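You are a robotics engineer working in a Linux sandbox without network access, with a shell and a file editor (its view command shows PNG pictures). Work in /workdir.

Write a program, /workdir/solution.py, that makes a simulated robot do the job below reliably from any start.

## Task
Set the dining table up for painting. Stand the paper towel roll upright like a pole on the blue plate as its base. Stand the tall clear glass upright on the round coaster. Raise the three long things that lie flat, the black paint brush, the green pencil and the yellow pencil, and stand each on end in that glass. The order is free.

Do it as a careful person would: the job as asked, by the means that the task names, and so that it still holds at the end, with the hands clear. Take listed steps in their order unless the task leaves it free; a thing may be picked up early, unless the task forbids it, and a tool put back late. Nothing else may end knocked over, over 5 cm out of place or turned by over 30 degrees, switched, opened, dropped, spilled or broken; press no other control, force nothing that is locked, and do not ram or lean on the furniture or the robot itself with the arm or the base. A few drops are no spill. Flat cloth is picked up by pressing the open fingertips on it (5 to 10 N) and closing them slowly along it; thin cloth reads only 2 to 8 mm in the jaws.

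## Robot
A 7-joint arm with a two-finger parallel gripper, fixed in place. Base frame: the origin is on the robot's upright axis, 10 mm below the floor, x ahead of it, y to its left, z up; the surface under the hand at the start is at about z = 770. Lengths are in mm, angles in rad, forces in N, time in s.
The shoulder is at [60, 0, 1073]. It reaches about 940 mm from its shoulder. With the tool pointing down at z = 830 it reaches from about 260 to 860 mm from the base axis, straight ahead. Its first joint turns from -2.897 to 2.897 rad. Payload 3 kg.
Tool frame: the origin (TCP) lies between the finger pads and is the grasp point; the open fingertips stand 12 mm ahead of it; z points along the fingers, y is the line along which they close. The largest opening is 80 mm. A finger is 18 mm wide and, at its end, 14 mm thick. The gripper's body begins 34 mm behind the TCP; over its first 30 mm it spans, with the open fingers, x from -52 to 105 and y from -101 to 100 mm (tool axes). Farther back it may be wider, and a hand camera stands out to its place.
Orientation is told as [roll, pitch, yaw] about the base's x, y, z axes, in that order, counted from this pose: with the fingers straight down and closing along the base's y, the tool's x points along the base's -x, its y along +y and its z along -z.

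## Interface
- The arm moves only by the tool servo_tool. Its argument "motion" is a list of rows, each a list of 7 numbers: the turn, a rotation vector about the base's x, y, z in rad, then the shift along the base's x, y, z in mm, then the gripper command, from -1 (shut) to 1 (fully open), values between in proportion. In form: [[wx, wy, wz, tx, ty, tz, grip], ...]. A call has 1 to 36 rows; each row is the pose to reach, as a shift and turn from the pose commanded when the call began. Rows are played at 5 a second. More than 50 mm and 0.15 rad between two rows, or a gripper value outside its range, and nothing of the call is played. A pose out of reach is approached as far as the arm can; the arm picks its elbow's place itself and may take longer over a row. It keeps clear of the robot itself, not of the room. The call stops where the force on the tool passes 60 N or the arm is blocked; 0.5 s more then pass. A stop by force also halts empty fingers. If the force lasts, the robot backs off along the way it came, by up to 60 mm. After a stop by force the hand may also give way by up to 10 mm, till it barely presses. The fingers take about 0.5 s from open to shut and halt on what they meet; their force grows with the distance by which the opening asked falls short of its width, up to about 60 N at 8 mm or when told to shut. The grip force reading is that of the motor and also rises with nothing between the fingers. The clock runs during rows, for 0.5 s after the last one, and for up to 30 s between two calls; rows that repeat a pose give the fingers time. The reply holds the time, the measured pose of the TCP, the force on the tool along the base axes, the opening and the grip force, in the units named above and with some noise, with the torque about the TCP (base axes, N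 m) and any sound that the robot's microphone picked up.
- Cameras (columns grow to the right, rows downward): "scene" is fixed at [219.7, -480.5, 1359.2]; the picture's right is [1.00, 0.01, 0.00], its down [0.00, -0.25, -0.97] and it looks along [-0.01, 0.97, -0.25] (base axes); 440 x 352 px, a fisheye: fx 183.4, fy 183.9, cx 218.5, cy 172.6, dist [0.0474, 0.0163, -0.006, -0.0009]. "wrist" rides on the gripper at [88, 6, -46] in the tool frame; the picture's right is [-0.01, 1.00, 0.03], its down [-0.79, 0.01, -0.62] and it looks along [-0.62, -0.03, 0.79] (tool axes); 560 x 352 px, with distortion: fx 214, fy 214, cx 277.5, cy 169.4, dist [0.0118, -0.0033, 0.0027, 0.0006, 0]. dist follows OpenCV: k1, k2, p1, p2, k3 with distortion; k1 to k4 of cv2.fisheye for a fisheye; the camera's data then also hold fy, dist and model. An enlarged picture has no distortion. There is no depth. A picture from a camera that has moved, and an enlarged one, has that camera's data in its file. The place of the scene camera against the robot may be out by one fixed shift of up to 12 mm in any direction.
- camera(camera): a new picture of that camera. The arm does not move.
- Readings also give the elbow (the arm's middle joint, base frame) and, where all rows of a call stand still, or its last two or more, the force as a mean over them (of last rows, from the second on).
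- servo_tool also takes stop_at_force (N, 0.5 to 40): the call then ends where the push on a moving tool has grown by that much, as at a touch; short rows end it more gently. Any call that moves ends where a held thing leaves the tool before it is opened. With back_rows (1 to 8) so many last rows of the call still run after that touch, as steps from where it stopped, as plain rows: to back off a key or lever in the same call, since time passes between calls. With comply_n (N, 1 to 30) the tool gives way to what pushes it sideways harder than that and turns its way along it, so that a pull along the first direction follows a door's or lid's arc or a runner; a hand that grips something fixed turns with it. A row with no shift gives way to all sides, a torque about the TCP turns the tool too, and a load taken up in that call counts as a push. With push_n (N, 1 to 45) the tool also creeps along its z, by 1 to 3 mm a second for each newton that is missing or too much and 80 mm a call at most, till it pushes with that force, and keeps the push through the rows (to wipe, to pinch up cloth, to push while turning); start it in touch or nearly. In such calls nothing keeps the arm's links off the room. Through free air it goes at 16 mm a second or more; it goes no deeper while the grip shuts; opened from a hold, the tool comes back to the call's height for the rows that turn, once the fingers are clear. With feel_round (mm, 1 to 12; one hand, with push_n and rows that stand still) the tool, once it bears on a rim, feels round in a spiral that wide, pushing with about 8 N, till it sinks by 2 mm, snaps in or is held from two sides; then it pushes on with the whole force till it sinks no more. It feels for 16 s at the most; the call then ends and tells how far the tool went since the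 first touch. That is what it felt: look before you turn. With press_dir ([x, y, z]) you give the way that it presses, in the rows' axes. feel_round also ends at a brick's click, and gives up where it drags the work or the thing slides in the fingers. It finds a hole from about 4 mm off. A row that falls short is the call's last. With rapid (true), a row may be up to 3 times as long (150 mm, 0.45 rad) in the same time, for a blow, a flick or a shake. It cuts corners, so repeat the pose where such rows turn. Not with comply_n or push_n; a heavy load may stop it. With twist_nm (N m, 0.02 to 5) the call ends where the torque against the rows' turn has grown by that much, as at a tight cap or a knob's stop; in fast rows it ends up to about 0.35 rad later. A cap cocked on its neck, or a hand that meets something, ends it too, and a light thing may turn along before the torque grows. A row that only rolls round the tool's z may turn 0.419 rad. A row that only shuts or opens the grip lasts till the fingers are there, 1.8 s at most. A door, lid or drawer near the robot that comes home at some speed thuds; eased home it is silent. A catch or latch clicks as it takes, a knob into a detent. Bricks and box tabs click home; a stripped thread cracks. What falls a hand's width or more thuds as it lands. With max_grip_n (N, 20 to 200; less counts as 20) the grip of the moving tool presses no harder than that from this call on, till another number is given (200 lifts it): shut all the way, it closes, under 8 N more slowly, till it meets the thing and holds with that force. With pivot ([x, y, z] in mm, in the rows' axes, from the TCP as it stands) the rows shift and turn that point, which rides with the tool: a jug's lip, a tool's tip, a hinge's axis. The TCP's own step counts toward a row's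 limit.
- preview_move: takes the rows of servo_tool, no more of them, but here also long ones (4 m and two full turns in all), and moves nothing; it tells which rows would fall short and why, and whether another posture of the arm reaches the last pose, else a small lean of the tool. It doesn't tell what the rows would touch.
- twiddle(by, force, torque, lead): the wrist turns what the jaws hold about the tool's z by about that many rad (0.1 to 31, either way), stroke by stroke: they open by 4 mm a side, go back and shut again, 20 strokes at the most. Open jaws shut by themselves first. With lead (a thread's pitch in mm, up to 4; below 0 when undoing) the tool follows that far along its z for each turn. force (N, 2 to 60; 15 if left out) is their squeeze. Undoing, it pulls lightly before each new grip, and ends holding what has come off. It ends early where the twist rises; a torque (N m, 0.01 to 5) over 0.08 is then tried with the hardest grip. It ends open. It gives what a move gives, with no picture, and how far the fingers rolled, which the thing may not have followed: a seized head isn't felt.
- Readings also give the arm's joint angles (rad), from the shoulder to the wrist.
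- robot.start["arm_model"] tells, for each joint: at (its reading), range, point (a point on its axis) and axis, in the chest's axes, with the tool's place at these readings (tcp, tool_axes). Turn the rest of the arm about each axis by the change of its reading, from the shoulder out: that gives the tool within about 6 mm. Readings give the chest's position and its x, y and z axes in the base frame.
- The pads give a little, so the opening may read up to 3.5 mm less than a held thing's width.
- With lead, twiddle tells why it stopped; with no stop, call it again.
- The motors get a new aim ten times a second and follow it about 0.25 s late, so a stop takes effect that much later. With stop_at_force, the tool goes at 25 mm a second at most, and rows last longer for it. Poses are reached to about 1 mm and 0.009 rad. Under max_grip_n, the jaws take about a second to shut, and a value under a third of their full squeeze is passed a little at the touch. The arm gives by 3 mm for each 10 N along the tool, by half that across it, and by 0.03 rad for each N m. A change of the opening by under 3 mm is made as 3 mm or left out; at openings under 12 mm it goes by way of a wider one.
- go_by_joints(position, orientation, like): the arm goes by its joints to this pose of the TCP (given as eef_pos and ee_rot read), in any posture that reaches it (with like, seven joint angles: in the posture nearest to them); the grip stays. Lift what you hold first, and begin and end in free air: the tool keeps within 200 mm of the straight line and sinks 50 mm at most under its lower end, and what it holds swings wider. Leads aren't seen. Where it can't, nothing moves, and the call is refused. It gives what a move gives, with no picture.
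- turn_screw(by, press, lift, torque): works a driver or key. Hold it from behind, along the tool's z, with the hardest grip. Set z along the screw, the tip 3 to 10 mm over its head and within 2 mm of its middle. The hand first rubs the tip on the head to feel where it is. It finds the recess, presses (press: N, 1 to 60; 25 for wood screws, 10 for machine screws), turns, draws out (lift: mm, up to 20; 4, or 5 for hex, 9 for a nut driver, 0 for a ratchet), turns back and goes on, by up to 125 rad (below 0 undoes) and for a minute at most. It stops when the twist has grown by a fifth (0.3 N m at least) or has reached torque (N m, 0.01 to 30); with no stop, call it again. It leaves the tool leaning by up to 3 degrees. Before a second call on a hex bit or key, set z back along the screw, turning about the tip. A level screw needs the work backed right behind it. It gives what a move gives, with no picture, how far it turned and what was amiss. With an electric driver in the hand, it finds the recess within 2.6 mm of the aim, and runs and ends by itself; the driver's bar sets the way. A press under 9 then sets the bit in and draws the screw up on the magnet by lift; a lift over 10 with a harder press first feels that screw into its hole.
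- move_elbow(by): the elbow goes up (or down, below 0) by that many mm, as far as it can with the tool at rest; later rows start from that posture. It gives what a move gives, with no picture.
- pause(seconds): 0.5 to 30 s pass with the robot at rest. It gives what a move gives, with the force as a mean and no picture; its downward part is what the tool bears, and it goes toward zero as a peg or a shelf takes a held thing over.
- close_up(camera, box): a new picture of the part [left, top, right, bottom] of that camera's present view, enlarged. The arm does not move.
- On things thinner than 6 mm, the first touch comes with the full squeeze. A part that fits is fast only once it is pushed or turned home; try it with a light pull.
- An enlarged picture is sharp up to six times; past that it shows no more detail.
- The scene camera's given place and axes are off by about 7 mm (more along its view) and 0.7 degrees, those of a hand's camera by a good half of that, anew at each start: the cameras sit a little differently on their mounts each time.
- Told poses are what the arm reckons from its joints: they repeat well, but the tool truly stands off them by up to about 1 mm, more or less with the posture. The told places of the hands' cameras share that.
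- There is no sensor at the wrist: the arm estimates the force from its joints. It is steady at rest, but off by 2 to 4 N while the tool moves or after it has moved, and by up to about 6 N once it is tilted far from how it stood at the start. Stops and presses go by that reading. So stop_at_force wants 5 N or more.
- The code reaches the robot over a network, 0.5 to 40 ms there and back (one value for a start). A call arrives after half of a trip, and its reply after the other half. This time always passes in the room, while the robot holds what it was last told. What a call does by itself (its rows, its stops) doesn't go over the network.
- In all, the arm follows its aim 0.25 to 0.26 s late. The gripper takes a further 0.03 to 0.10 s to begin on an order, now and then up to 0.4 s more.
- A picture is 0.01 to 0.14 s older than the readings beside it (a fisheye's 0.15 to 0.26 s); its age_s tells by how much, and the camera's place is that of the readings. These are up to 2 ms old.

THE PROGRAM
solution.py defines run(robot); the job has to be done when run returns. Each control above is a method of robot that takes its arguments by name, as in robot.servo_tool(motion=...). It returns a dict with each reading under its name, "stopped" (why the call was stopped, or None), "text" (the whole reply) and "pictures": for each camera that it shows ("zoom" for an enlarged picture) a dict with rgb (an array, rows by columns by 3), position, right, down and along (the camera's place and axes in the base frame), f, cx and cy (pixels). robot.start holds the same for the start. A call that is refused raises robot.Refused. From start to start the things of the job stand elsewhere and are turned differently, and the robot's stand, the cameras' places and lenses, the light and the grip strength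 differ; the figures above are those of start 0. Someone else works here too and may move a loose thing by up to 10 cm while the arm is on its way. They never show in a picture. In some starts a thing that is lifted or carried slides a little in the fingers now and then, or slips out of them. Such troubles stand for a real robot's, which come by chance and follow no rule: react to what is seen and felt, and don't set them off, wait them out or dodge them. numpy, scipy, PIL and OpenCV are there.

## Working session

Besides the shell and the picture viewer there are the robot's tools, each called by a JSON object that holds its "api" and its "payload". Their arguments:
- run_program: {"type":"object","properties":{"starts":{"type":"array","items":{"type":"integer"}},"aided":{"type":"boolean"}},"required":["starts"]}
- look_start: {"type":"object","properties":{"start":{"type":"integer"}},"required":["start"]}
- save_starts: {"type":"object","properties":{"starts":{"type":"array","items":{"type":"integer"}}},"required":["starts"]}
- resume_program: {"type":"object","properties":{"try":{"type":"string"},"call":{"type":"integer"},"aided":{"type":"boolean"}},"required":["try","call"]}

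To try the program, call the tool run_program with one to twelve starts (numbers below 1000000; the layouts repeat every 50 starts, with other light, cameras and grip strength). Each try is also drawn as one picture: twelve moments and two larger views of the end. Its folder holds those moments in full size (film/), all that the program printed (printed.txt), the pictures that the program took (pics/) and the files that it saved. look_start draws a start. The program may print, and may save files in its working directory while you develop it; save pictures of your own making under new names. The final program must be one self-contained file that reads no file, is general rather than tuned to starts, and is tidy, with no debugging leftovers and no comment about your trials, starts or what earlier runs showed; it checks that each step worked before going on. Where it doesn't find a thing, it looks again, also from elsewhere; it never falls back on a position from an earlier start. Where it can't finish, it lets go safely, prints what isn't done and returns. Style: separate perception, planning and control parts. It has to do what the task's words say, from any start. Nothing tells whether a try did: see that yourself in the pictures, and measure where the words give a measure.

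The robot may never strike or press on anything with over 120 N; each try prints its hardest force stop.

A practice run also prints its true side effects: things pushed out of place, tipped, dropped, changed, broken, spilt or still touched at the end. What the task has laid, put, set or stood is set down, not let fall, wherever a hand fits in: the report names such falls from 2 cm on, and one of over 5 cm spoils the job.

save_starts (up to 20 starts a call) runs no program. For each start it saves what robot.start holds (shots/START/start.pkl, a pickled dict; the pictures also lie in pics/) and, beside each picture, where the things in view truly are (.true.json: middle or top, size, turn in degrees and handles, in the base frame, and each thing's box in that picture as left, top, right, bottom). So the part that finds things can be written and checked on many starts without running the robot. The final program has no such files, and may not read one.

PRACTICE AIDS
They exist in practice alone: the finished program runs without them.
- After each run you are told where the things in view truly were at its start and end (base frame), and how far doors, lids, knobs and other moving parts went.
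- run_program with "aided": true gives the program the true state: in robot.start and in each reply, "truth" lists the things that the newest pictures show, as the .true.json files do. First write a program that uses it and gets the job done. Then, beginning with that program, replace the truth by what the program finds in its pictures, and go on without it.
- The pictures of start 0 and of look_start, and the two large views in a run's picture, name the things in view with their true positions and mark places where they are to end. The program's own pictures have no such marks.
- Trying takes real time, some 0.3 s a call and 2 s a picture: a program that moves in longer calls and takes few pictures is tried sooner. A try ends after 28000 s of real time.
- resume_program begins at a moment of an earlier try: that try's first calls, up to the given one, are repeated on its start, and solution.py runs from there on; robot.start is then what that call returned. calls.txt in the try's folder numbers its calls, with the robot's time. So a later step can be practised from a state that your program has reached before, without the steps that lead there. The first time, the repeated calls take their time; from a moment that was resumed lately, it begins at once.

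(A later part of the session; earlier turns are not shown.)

```bash
cd /workdir && wc -l src/*.py && cat src/1_head.py && cat dev/build.sh && cat dev/ed.py
```

```text
  200 src/1_head.py
  492 src/2_perception.py
  604 src/3_planning.py
  126 src/4_control.py
  435 src/5_job.py
 1857 total
"""Set the dining table up for painting.

The towel roll goes onto the plate, the glass onto the coaster, and the two pencils and the
brush are stood in the glass.  Lengths are in mm, angles in rad, forces in N.

Parts: the things and geometry, perception, planning, control, the job.
"""
import copy
import heapq
import itertools
from dataclasses import dataclass, field, replace
from typing import NamedTuple

import cv2
import numpy as np
from scipy import ndimage, optimize
from scipy.spatial.transform import Rotation

# ======================================================================================
# The things and geometry
# ======================================================================================

ROLL, PLATE, GLASS, COASTER = "towel roll", "plate", "glass", "coaster"
BRUSH, GREEN, YELLOW = "brush", "green pencil", "yellow pencil"
PENCILS = (GREEN, YELLOW)
STICKS = (GREEN, YELLOW, BRUSH)
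BASE_OF = {ROLL: PLATE, GLASS: COASTER}

RADIUS = {ROLL: 80.0, PLATE: 100.0, GLASS: 35.0, COASTER: 48.0}
HEIGHT = {ROLL: 279.0, PLATE: 21.0, GLASS: 140.0, COASTER: 7.0,
          BRUSH: 17.0, GREEN: 7.6, YELLOW: 7.6}
LENGTH = {BRUSH: 220.0, GREEN: 172.0, YELLOW: 172.0}
SEAT = {PLATE: 14.0, COASTER: 7.0}      # height at which a base carries its load
CORE_RADIUS = 20.5                      # of the roll's card tube
RING = {GLASS: 34.5, COASTER: 37.5}     # radius of the dark line that each of them shows
GLASS_FLOOR = 9.0                       # thickness of the glass's bottom
# The brush's half width along its length, from the bristles' end to the handle's end.
BRUSH_OUTLINE = np.array([[-108, 26.5], [-14, 25], [5, 19.5], [21, 13], [33, 10], [45, 11],
                          [69, 15], [85, 15.5], [101, 14], [109, 10], [114, 2]], float)
FERRULE = (-52.0, -14.0)                # where the brush's metal band begins and ends
PAINTED = 135.0                         # length of a pencil's coloured part
SPREAD = {BRUSH: 80.0, GREEN: 45.0, YELLOW: 45.0}   # how far each may lean out of the glass

UP = np.array([0.0, 0.0, 1.0])
SHOULDER = np.array([60.0, 0.0, 1073.0])
TOOL_AT_ZERO = np.diag([-1.0, 1.0, -1.0])
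ROUGH_TABLE = 770.0


def turn(vector):
    """Rotation matrix of a rotation vector."""
    return Rotation.from_rotvec(vector).as_matrix()


def turn_between(start, end):
    """Rotation vector, in base axes, that takes the axes `start` to `end`."""
    return Rotation.from_matrix(end @ np.swapaxes(start, -1, -2)).as_rotvec()


def level(heading):
    """Horizontal unit vector."""
    return np.array([np.cos(heading), np.sin(heading), 0.0])


def at_height(xy, z):
    return np.array([xy[0], xy[1], z], float)


def bearing(xy):
    """Direction in which the shoulder sees a place."""
    return float(np.arctan2(xy[1] - SHOULDER[1], xy[0] - SHOULDER[0]))


def wrapped(angle):
    return (angle + np.pi) % (2 * np.pi) - np.pi


def distance(a, b):
    """Horizontal distance."""
    return float(np.hypot(a[0] - b[0], a[1] - b[1]))


def circle(radius, count=24):
    """Points of a level circle round the origin."""
    return np.array([radius * level(a) for a in np.linspace(0, 2 * np.pi, count, endpoint=False)])


def hand_axes(heading, tilt):
    """Tool axes with the fingers down and the camera on the side of `heading`; then the
    fingers lean towards `heading` by `tilt`."""
    return turn([0, 0, heading]) @ turn([0, -tilt, 0]) @ np.diag([1.0, -1.0, -1.0])


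class Pose(NamedTuple):
    """A place and axes (the columns of R) in the base frame."""
    p: np.ndarray
    R: np.ndarray

    def shifted(self, by):
        return Pose(self.p + by, self.R)

    def raised(self, by):
        return self.shifted(by * UP)

    def carrying(self, other):
        """The pose in the base frame of `other`, which is given in this one's frame."""
        return Pose(self.to_base(other.p), self.R @ other.R)

    def to_base(self, points):
        return np.asarray(points) @ self.R.T + self.p

    def to_own(self, points):
        return (np.asarray(points) - self.p) @ self.R


def tool_pose(reading):
    R = Rotation.from_euler("xyz", reading["ee_rot"]).as_matrix() @ TOOL_AT_ZERO
    return Pose(np.array(reading["eef_pos"], float), R)


def steps_along(poses, stride, swing):
    """Poses along the straight legs from poses[0] on, at most `stride` and `swing` apart."""
    steps = []
    for a, b in zip(poses, poses[1:]):
        shift, twist = b.p - a.p, turn_between(a.R, b.R)
        count = int(np.ceil(max(np.linalg.norm(shift) / stride,
                                np.linalg.norm(twist) / swing, 1e-6)))
        steps += [Pose(a.p + shift * k / count, turn(twist * k / count) @ a.R)
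                  for k in range(1, count + 1)]
    return steps


@dataclass
class Thing:
    """Where a thing is: its middle, its foot's height over the table and, for a lying one,
    its direction (for the brush, towards the handle's end)."""
    xy: np.ndarray
    heading: float = 0.0
    foot: float = 0.0


@dataclass
class World:
    """What is known of the table and the things on it."""
    table: float
    things: dict = field(default_factory=dict)
    standing: dict = field(default_factory=dict)   # ends of the sticks, from the glass's foot
    outline: np.ndarray = None                     # of the part of the table top that was seen

    def foot_of(self, name):
        thing = self.things[name]
        return at_height(thing.xy, self.table + thing.foot)

    def top_of(self, name):
        return self.foot_of(name) + HEIGHT[name] * UP

    def on_base(self, name):
        """The roll or the glass as it will stand on its base."""
        base = BASE_OF[name]
        return Thing(self.things[base].xy, foot=SEAT[base])

    def with_upright(self, name):
        """This world with a stick standing in the middle of the glass."""
        ends = np.outer([GLASS_FLOOR, GLASS_FLOOR + LENGTH[name]], UP)
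        return replace(self, standing={**self.standing, name: ends})

    def off_base(self, name):
        return distance(self.things[name].xy, self.things[BASE_OF[name]].xy)

    def overlaps_base(self, name):
        return self.off_base(name) < RADIUS[name] + RADIUS[BASE_OF[name]] - 5

    def with_thing(self, name, thing):
        return replace(self, things={**self.things, name: thing})

    def with_placed(self, name):
        return self.with_thing(name, self.on_base(name))

    def solid_of(self, name, spare=3.0):
        """Points round a standing thing and what stands in it."""
        foot, ring = self.foot_of(name), circle(RADIUS[name] + spare)
        inside = [circle(SPREAD[stick]) + LENGTH[stick] * UP
                  for stick in self.standing if name == GLASS]
        return foot + np.vstack([ring, ring + HEIGHT[name] * UP, *inside])

    def inside_table(self, xy):
        """How far a place lies inside the table's edge."""
        return cv2.pointPolygonTest(self.outline, (float(xy[0]), float(xy[1])), True)

    def table_bearing(self):
        """Direction of the middle of the table's part that is in reach."""
        arc = SHOULDER + circle(600.0, 120)
        depth = np.array([self.inside_table(place) for place in arc])
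        return bearing(arc[depth >= min(depth.max(), 0)].mean(0))


class Trouble(Exception):
    """A step did not go as planned."""


#!/bin/sh
cd /workdir && cat src/*.py > solution.py && if [ "$1" != final ]; then cat dev/rec.py >> solution.py; fi; python -c "import ast;ast.parse(open('solution.py').read())"; wc -l solution.py
def load_src(n):
    global p,s
    import glob; p=glob.glob('/workdir/src/%d_*'%n)[0]; s=open(p).read()
def save(): open(p,'w').write(s)
def rep(a,b):
    global s
    assert s.count(a)==1,(s.count(a),a); s=s.replace(a,b); save()
def between(a,b,new):
    global s
    assert s.count(a)==1,(s.count(a),a); i=s.index(a); j=s.index(b,i) if b else len(s); s=s[:i]+new+s[j:]; save()
```

```bash
cd /workdir && cat src/2_perception.py
```

```text
# ======================================================================================
# Perception
# ======================================================================================

AS_TOLD = Pose(np.zeros(3), np.eye(3))
GOOD_FIT = 0.48         # from this fit on (1 is perfect) a thing counts as found
IN_GLASS_FIT = 0.35     # the same for a stick that is seen through the glass


def camera_pose(picture):
    axes = np.column_stack([picture["right"], picture["down"], picture["along"]])
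    return Pose(np.array(picture["position"], float), Rotation.from_matrix(axes).as_matrix())


def hand_solids(opening):
    """Corners of the convex parts of the hand that its camera can see, in the tool frame."""
    finger = [[(x, y, z) for x in (-13, 13) for y, z in part]
              for part in ([(-3, 17), (18, 17), (-3, -14), (19, -14)],
                           [(0, -10), (20, -10), (10, -50), (36, -34), (36, -50)])]
    solids = [(np.array(part) + [0, opening / 2, 0]) * [1, side, 1]
              for part in finger for side in (-1, 1)]
    return solids + [np.array(list(itertools.product((-54, 34), (-104, 104), (-36, -60))))]


class Grid(NamedTuple):
    """A level raster: x runs along its rows and y down its columns."""
    corner: np.ndarray
    step: float
    size: tuple

    @classmethod
    def covering(cls, places, margin, step):
        places = np.reshape(places, (-1, 2))
        size = (np.ptp(places, axis=0) + 2 * margin) / step
        return cls(places.min(0) - margin, step, (int(size[0]) + 1, int(size[1]) + 1))

    def place(self, cells):
        return self.corner + self.step * np.asarray(cells)

    def near(self, outline, margin):
        """Which cells lie within the margin of a convex outline."""
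        outside = np.ones(self.size[::-1], np.uint8)
        corners = (np.reshape(outline, (-1, 2)) - self.corner) / self.step
        cv2.fillConvexPoly(outside, np.int32(np.rint(corners)), 0)
        return cv2.distanceTransform(outside, cv2.DIST_L2, 5) * self.step <= margin


class View:
    """A picture without distortion, in logarithmic colours, and where it was taken from."""

    def __init__(self, picture, correction=AS_TOLD):
        self.colour = np.log(np.asarray(picture["rgb"], np.float32) + 12)
        self.lens = np.array([[picture["f"], 0, picture["cx"]],
                              [0, picture.get("fy", picture["f"]), picture["cy"]], [0, 0, 1]])
        self.told = camera_pose(picture)
        self.pose = self.told.carrying(correction)
        self.clear = np.ones(self.colour.shape[:2], np.float32)

    def pixels(self, points):
        seen = self.pose.to_own(points) @ self.lens.T
        centre, depth = self.lens[:2, 2], seen[..., 2:]
        return centre + (seen[..., :2] - depth * centre) / np.maximum(depth, 2.0)

    def without(self, solids):
        """This view, leaving out what some convex solids cover."""
        view = copy.copy(self)
        view.clear = self.clear.copy()
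        for solid in solids:
            ahead = solid[self.pose.to_own(solid)[:, 2] > 0]
            if len(ahead):
                cv2.fillConvexPoly(view.clear, cv2.convexHull(np.int32(self.pixels(ahead))), 0)
        return view

    def sample(self, image, points):
        """Values of an image of this view's size at points in the room."""
        columns, rows = np.moveaxis(self.pixels(points), -1, 0)
        return ndimage.map_coordinates(image, [rows, columns], order=1)

    def sees(self, points):
        return self.sample(self.clear, points) > 0.99

    def from_above(self, image, grid, z):
        """The image laid onto a level plane, and how finely each cell is seen (0: not at all)."""
        plane = np.column_stack([[grid.step, 0, 0], [0, grid.step, 0],
                                 at_height(grid.corner, z) - self.pose.p])
        mapping = self.lens @ self.pose.R.T @ plane
        rows, columns = np.indices(self.clear.shape, np.float32)
        a, b, c = np.float32(-self.pose.R[2] @ np.linalg.inv(self.lens))
        fall = a * columns + b * rows + c
        fineness = fall * np.float32(self.lens[0, 0] / max(self.pose.p[2] - z, 1.0))
        flags = cv2.INTER_LINEAR | cv2.WARP_INVERSE_MAP
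        return (cv2.warpPerspective(image, mapping, grid.size, None, flags, cv2.BORDER_REPLICATE),
                cv2.warpPerspective(self.clear * (fall > 0.25) * fineness, mapping, grid.size,
                                    None, flags))


class Eyes:
    """Takes views with the hand's camera."""

    def __init__(self, robot):
        self.robot = robot
        self.whole = View(robot.start["pictures"]["wrist"])
        tool, camera = tool_pose(robot.start), self.whole.told
        self.mount = Pose(tool.to_own(camera.p), tool.R.T @ camera.R)
        self.correction = AS_TOLD
        self.size = np.array(self.whole.clear.shape[::-1])

    def field(self, tool):
        """The camera's field of view at a pose of the tool."""
        view = copy.copy(self.whole)
        view.pose = tool.carrying(self.mount)
        return view

    def _close_up(self, low, high):
        reply = self.robot.close_up(camera="wrist", box=[int(edge) for edge in (*low, *high)])
        return View(reply["pictures"]["zoom"], self.correction)

    def quarters(self):
        """Four enlarged views that cover the whole field."""
        corners = np.array(list(itertools.product((0.0, 0.48), repeat=2)))
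        return [self._close_up(low * self.size, (low + 0.52) * self.size) for low in corners]

    def aimed_at(self, tool, points):
        """An enlarged view of the points."""
        pixels = self.field(tool).pixels(points)
        low = np.clip(pixels.min(0), 0, self.size - 120)
        return self._close_up(low, np.clip(pixels.max(0), low + 120, self.size))


def blurred(image, sigma):
    return cv2.GaussianBlur(image, (0, 0), sigma)


def brightness(view):
    return view.colour.mean(-1)


# ---- the table's height and the camera's true place ----------------------------------------

def grain_matches(views, table, search):
    """Spots of the wood's grain found in two views: both views' numbers and the two rays."""
    grid, half = Grid.covering([(-150, -1050), (1150, 1050)], 0, 2.0), 10
    wide = half + int(search / grid.step)
    plans = []
    for view in views:
        plan, fineness = view.from_above(brightness(view), grid, table)
        plan = np.clip(128 + 700 * (plan - blurred(plan, 4)), 0, 255).astype(np.uint8)
        plans.append((plan, cv2.erode(np.uint8(fineness > 0.45), np.ones((2 * wide + 3,) * 2),
                                      borderValue=0)))
    matches = []
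    for i, j in itertools.combinations(range(len(views)), 2):
        (first, in_first), (second, in_second) = plans[i], plans[j]
        x, y, width, height = cv2.boundingRect(in_first & in_second)
        if min(width, height) < 10 or np.linalg.norm(views[i].pose.p - views[j].pose.p) < 20:
            continue
        box = np.s_[y:y + height, x:x + width]
        spots = cv2.goodFeaturesToTrack(first[box], 40, 0.01, 16, blockSize=11,
                                        mask=in_first[box] & in_second[box])
        for u, v in [] if spots is None else np.int32(spots[:, 0]) + (x, y):
            fit = cv2.matchTemplate(second[v - wide:v + wide + 1, u - wide:u + wide + 1],
                                    first[v - half:v + half + 1, u - half:u + half + 1],
                                    cv2.TM_CCOEFF_NORMED)
            best, cell = peak(fit)
            if best > 0.7 and 0 < cell.min() and cell.max() < len(fit) - 1:
                places = grid.place([(u, v), cell + (u, v) - (wide - half)])
                matches.append(((i, j), [views[k].pose.to_own(at_height(xy, table))
                                         for k, xy in zip((i, j), places)]))
    return matches


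def peak(image):
    """The greatest value of an image and its column and row, to a fraction of a cell."""
    _, best, _, (u, v) = cv2.minMaxLoc(image)
    cell = np.array([u, v], float)
    for axis, near in enumerate((image[v, max(u - 1, 0):u + 2], image[max(v - 1, 0):v + 2, u])):
        if len(near) == 3:
            cell[axis] += (near[2] - near[0]) / max(4 * near[1] - 2 * (near[0] + near[2]), 1e-9)
    return best, cell


def calibrate(views, table, doubt):
    """Makes the views agree on the wood's grain, given the table's height to within `doubt`.
    Returns that height, the outline of what was seen of the table and the camera's true pose
    against the told one; or None."""
    guess = state = np.array([0, 0, 0, 0, 0, 0, table], float)
    spread = np.array([3.0, 3.0, 7.0, 0.006, 0.006, 0.006, doubt])
    for search in (40.0, 14.0, 6.0):
        matches = grain_matches(views, state[6], search)
        if len(matches) < 60:
            return None
        numbers, rays = map(np.array, zip(*matches))
        told_p = np.array([view.told.p for view in views])[numbers]
        told_R = np.array([view.told.R for view in views])[numbers]

        def on_table(state):
            eyes = told_p + told_R @ state[:3]
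            ways = np.einsum("mkij,mkj->mki", told_R, rays @ turn(state[3:6]).T)
            return (eyes + ways * (state[6] - eyes[..., 2:]) / ways[..., 2:])[..., :2]

        def misfit(state, tolerance):
            apart = np.diff(on_table(state), axis=1)
            apart /= np.sqrt(1 + (apart ** 2).sum(-1, keepdims=True) / tolerance ** 2)
            return np.append(apart * np.sqrt(100 / len(apart)), (state - guess) / spread)

        for tolerance in (search, search / 3):
            state = optimize.least_squares(misfit, state, x_scale=spread, args=(tolerance,)).x
        correction = Pose(state[:3], turn(state[3:6]))
        for view in views:
            view.pose = view.told.carrying(correction)
    places = on_table(state)
    agreed = places[np.linalg.norm(places[:, 0] - places[:, 1], axis=1) < 2.0, 0]
    agreed = agreed[(np.linalg.norm(agreed[:, None] - agreed, axis=-1) < 70).sum(1) > 3]
    if len(agreed) < 60:
        return None
    return state[6], cv2.convexHull(np.float32(agreed)), correction


# ---- things on the table ---------------------------------------------------------------------

def ramp(values, low, high):
    return np.clip((values - low) / (high - low), 0, 1)


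def coolness(view):
    return blurred(view.colour[..., 2] - view.colour[..., 0], 0.8)


def blueness(view):
    return ramp(coolness(view), 0.15, 0.5)


def paints_of(name):
    """Two features; only this pencil's paint stands out against wood in both."""
    mixes = {GREEN: [(-1, 1, 0), (-1, 0.4, 0)], YELLOW: [(0, 1.4, -1), (1, 0.4, -1)]}[name]
    return [lambda view, mix=mix: view.colour @ mix for mix in np.float32(mixes)]


def mosaic(views, feature, grid, z):
    """The mean of a feature over the views on a level plane, and where it is known."""
    total = weight = 0.0
    for view in views:
        plan, fineness = view.from_above(feature(view), grid, z)
        total, weight = total + plan * fineness ** 2, weight + fineness ** 2
    return total / (weight + 1e-9), np.float32(weight > 0.02)


def offsets(reach, step):
    """The cells of a square filter, as complex numbers in mm from its middle."""
    line = step * np.arange(-int(reach / step) - 1, int(reach / step) + 2)
    return line + 1j * line[:, None]


def filtered(image, kernel):
    return cv2.filter2D(np.float32(image), -1, np.float32(kernel), borderType=cv2.BORDER_CONSTANT)


def known_mean(plan, known, kernel, least):
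    """Mean of what is known under a kernel round each cell; it fades where less than the
    share `least` is known."""
    kernel = kernel / kernel.sum()
    return filtered(plan * known, kernel) / np.maximum(filtered(known, kernel), least)


def band_mean(plan, known, step, inner, outer):
    radius = np.abs(offsets(outer, step))
    band = ramp(radius, inner - step, inner) - ramp(radius, outer, outer + step)
    return known_mean(plan, known, band, 0.15)


def edge_map(plan, known, step, radius):
    """For each cell, how well a feature (0 to 1) ends at a circle round it (up to 1)."""
    inside = band_mean(2 * plan - 1, known, step, radius - 6, radius - 0.5)
    outside = band_mean(1 - 2 * plan, known, step, radius + 0.5, radius + 6)
    return np.sqrt(np.maximum(inside, 0) * np.maximum(outside, 0))


def ring_map(views, grid, z, radii):
    """For each cell, how clearly the views show a thin dark ring with one of these radii round
    it (up to 1)."""
    total = weight = 0.0
    for view in views:
        plan, fineness = view.from_above(brightness(view), grid, z)
        fineness = np.minimum(cv2.erode(fineness, np.ones((3, 3))), 1.0) ** 2
        plan = blurred(plan, 1.0)
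        bend = np.stack([cv2.Sobel(plan, -1, 2, 0) - cv2.Sobel(plan, -1, 0, 2),
                         2 * cv2.Sobel(plan, -1, 1, 1)])
        total = total + bend * (fineness / (cv2.magnitude(*bend) + 0.04))
        weight = weight + fineness
    cells, fits = offsets(max(radii) + grid.step, grid.step), []
    for radius in radii:
        ring = ramp(np.abs(np.abs(cells) - radius), grid.step, 0)
        ring = ring / ring.sum() * np.exp(2j * np.angle(cells))
        fits.append((filtered(total[0], ring.real) + filtered(total[1], ring.imag))
                    / np.hypot(filtered(weight, np.abs(ring)), 0.2))
    return np.max(fits, 0)


def round_thing_map(views, name, grid, z):
    """For each cell, how well the views show the thing's top there, at the height z."""
    if name in RING:
        doubt = np.linspace(-1.8, 1.8, 7) if name == GLASS else np.zeros(1)
        return ring_map(views, grid, z, RING[name] + doubt)
    if name == PLATE:
        return edge_map(*mosaic(views, blueness, grid, z), grid.step, RADIUS[PLATE])
    dark, known = mosaic(views, lambda view: ramp(brightness(view), 4.8, 4.3), grid, z)
    paper = band_mean(1 - dark, known, grid.step, CORE_RADIUS + 6, RADIUS[ROLL] - 8)
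    return edge_map(dark, known, grid.step, CORE_RADIUS) ** 1.4 * ramp(paper, 0.6, 0.85)


def roll_body_map(views, grid, table, area):
    """For each cell, how far all views agree on a pale column standing there."""
    wood = np.median(mosaic(views, coolness, grid, table)[0][area])

    def paleness(view):
        return (ramp(coolness(view), 0.85 * wood, 0.5 * wood) * (1 - blueness(view))
                * ramp(brightness(view), 4.2, 4.6) - 0.5)

    layers = [mosaic(views, paleness, grid, table + height) for height in (5, 40, 90, 160, 250)]
    return (np.mean([band_mean(*layer, grid.step, 0.0, RADIUS[ROLL]) for layer in layers], 0) * 1.4
            - band_mean(*layers[0], grid.step, RADIUS[ROLL] + 6, RADIUS[ROLL] + 30) * 0.6)


def painted(paints, width):
    """Where all paint features stand out in stripes under `width` cells wide (0 to 1)."""
    patch = np.ones((int(width / 2) * 2 + 1,) * 2)
    stripes = [cv2.morphologyEx(paint, cv2.MORPH_TOPHAT, patch) for paint in paints]
    return ramp(np.min(stripes, 0), 0.06, 0.24)


def blackness(view):
    red = view.colour[..., 0]
    return ramp(np.float32(np.percentile(red[::4, ::4], 70)) - red, 0.3, 0.9)


def stick_plan(views, name, grid, table):
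    """Where a lying stick's colour shows (up to 1) or doesn't (-1), and where that is known."""
    z = table + 0.6 * HEIGHT[name]
    if name == BRUSH:
        plan, known = mosaic(views, blackness, grid, z)
    else:
        paints, (known, _) = zip(*(mosaic(views, paint, grid, z) for paint in paints_of(name)))
        plan = painted(np.where(known, paints, 9), 15 / grid.step)
    return 2 * plan - 1, known


def stick_pattern(name, cells):
    """Weights of the places (along + 1j * across) at which the stick's colour should show,
    and of those round them at which it should not."""
    along, across = cells.real, np.abs(cells.imag)
    if name == BRUSH:
        ends = np.maximum(BRUSH_OUTLINE[0, 0] - along, along - BRUSH_OUTLINE[-1, 0])
        outside = np.maximum(across - np.interp(along, *BRUSH_OUTLINE.T), ends)
        band = (FERRULE[0] < along) & (along < FERRULE[1])
        return (outside < 0) & ~band, ((outside > 0) | band) & (outside < 10)
    inside = (np.abs(along) < PAINTED / 2) & (across < 3)
    around = (np.abs(along) < PAINTED / 2 + 22) & (across < 9) & ~inside
    return inside, around * np.where(across < 3, 3.0, across > 4.5)


def fit_stick(views, name, table, guess, share=0.9):
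    """How well a stick fits near a guess (up to 1), and its place.  The fit fades where less
    than that share of the stick is in view."""
    grid = Grid.covering(guess.xy, LENGTH[name] / 2 + 40, 0.8)
    plan, known = stick_plan(views, name, grid, table)
    images = blurred(plan * known, 1.0), blurred(known, 1.0)
    cells = offsets(LENGTH[name] / 2 + 15, 1.3)
    pattern = np.array([part / part.sum() for part in stick_pattern(name, cells)])
    cells, pattern = cells[pattern.any(0)], pattern[:, pattern.any(0)]

    def misfit(change):
        places = cells * np.exp(1j * (guess.heading + change[2] / 60))
        u, v = guess.xy + change[:2] - grid.corner
        where = np.array([places.imag + v, places.real + u]) / grid.step
        shown, seen = (pattern @ ndimage.map_coordinates(image, where, order=1) for image in images)
        inside, around = shown / np.maximum(seen, share)
        return (around - inside) / 2 - min(inside, 0.0)

    best = optimize.minimize(misfit, np.zeros(3), method="Nelder-Mead", options={
        "initial_simplex": np.vstack([np.zeros(3), 3 * np.eye(3)]), "xatol": 0.05, "fatol": 1e-4})
    return -best.fun, Thing(guess.xy + best.x[:2], guess.heading + best.x[2] / 60)


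def whole_pencil(views, table, paint):
    """The pencil whose painted part lies as `paint`: its middle is nearer to the eraser."""
    way = level(paint.heading)
    ends = (at_height(paint.xy, table + 4)
            + np.multiply.outer(np.outer([1, -1], PAINTED / 2 + np.arange(3, 20)), way))
    cool = sum(view.sample(coolness(view), ends).mean(1) * view.sees(ends).all() for view in views)
    return Thing(paint.xy + 4.5 * np.sign(cool[0] - cool[1]) * way[:2], paint.heading)


def search_stick(views, name, grid, table, area):
    plan, known = stick_plan(views, name, grid, table)
    cells = offsets(LENGTH[name] / 2 + 15, grid.step)
    found = []
    for heading in np.arange(72) * np.pi / (36 if name == BRUSH else 72):
        inside, around = stick_pattern(name, cells * np.exp(-1j * heading))
        fit, cell = peak(area * filtered(plan * known,
                                         inside / inside.sum() - around / around.sum()))
        found.append((fit, Thing(grid.place(cell), heading)))
    fit, thing = fit_stick(views, name, table, best_of(found)[1])
    return fit, thing if name == BRUSH else whole_pencil(views, table, thing)


def best_of(found):
    return max(found, key=lambda pair: pair[0])


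def screens(world, name):
    """The solids that may hide a thing or be taken for it."""
    solids = [world.solid_of(ROLL)] if name != ROLL and ROLL in world.things else []
    if name == COASTER and GLASS in world.things:
        solids.append(world.top_of(GLASS) + circle(RADIUS[GLASS] + 5))
    if name in STICKS and world.standing:
        solids.append(world.solid_of(GLASS))
    return solids


def search(views, world, name, outline, margin, foot=0.0):
    """How well a thing fits at its likeliest place within `margin` of an outline, and that
    place."""
    views = [view.without(screens(world, name)) for view in views]
    wide = np.ptp(np.reshape(outline, (-1, 2)), axis=0).max() + 2 * margin > 600
    step = 2.0 if name in STICKS else 1.5 if wide else 1.0
    grid = Grid.covering(outline, margin + RADIUS.get(name, 110.0) + 15, step)
    area = grid.near(outline, margin)
    if name in STICKS:
        return search_stick(views, name, grid, world.table, area)
    fit, cell = peak(area * round_thing_map(views, name, grid, world.table + foot + HEIGHT[name]))
    return fit, Thing(grid.place(cell), foot=foot)


def find_near(views, world, name, margin):
    """A thing within `margin` of where it was last known to be, or None."""
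    last = world.things[name]
    fit, thing = search(views, world, name, last.xy, margin, last.foot)
    return thing if fit > GOOD_FIT else None


def find_on_table(views, world, name):
    """A thing anywhere on the table, or None.  The roll's place is only rough."""
    if name == ROLL:
        grid = Grid.covering(world.outline, 250.0, 6.0)
        places = grid.place(np.dstack(np.meshgrid(*map(range, grid.size))))
        area = (grid.near(world.outline, 120.0)
                & (np.linalg.norm(places - SHOULDER[:2], axis=-1) < 1020.0))
        fit, cell = peak(area * roll_body_map(views, grid, world.table, area))
        thing = Thing(grid.place(cell))
    else:
        fit, thing = search(views, world, name, world.outline, 80.0)
    return thing if fit > GOOD_FIT else None


def still_there(view, world, name):
    """Whether a thing under the hand is where it was, as far as the hand lets that be seen."""
    last = world.things[name]
    if name not in STICKS:
        thing = find_near([view], world, name, 40.0)
        return thing is not None and distance(thing.xy, last.xy) < RADIUS[name] / 7
    view = view.without(screens(world, name))
    line = np.outer(np.linspace(-0.4, 0.4, 20) * LENGTH[name], level(last.heading))
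    if view.sees(world.top_of(name) + line).mean() < 0.35:
        return True
    fit, thing = fit_stick([view], name, world.table, last, 0.45)
    along, across, _ = turn([0, 0, -last.heading]) @ at_height(thing.xy - last.xy, 0)
    return (fit > 0.8 * GOOD_FIT and abs(along) < 25 and abs(across) < 6
            and abs(thing.heading - last.heading) < 0.08)


def search_in_glass(views, world, name):
    """How well a stick fits standing in the glass, and its ends from the glass's foot."""
    foot = world.foot_of(GLASS)
    lows = np.vstack([circle(0, 1), circle(8, 6), circle(15, 12), circle(22, 18)])
    rims = np.vstack([circle(0, 1), circle(10, 12), circle(20, 24), circle(29.5, 48)])
    ways = rims - lows[:, None] + (HEIGHT[GLASS] - GLASS_FLOOR) * UP
    ways /= np.linalg.norm(ways, axis=-1, keepdims=True)
    lows = np.broadcast_to(lows[:, None] + GLASS_FLOOR * UP, ways.shape).reshape(-1, 3)
    ways = ways.reshape(-1, 3)
    coloured = np.r_[20:120:8, 172:216:4] if name == BRUSH else np.r_[26:150:6]
    points = foot + lows[:, None] + coloured[:, None] * ways[:, None]
    shown = seen = 0.0
    for view in views:
        fineness = view.lens[0, 0] / view.pose.to_own(world.top_of(GLASS))[2]
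        image = (blackness(view) if name == BRUSH else
                 painted([blurred(paint(view), 0.8) for paint in paints_of(name)], 16 * fineness))
        shown = shown + view.sample(blurred(image, 1.5 * fineness) * view.clear, points).mean(1)
        seen = seen + view.sample(view.clear, points).mean(1)
    fits = shown / np.maximum(seen, 0.7 * len(views))
    best = np.argmax(fits)
    return fits[best], lows[best] + np.outer([0, LENGTH[name]], ways[best])
```

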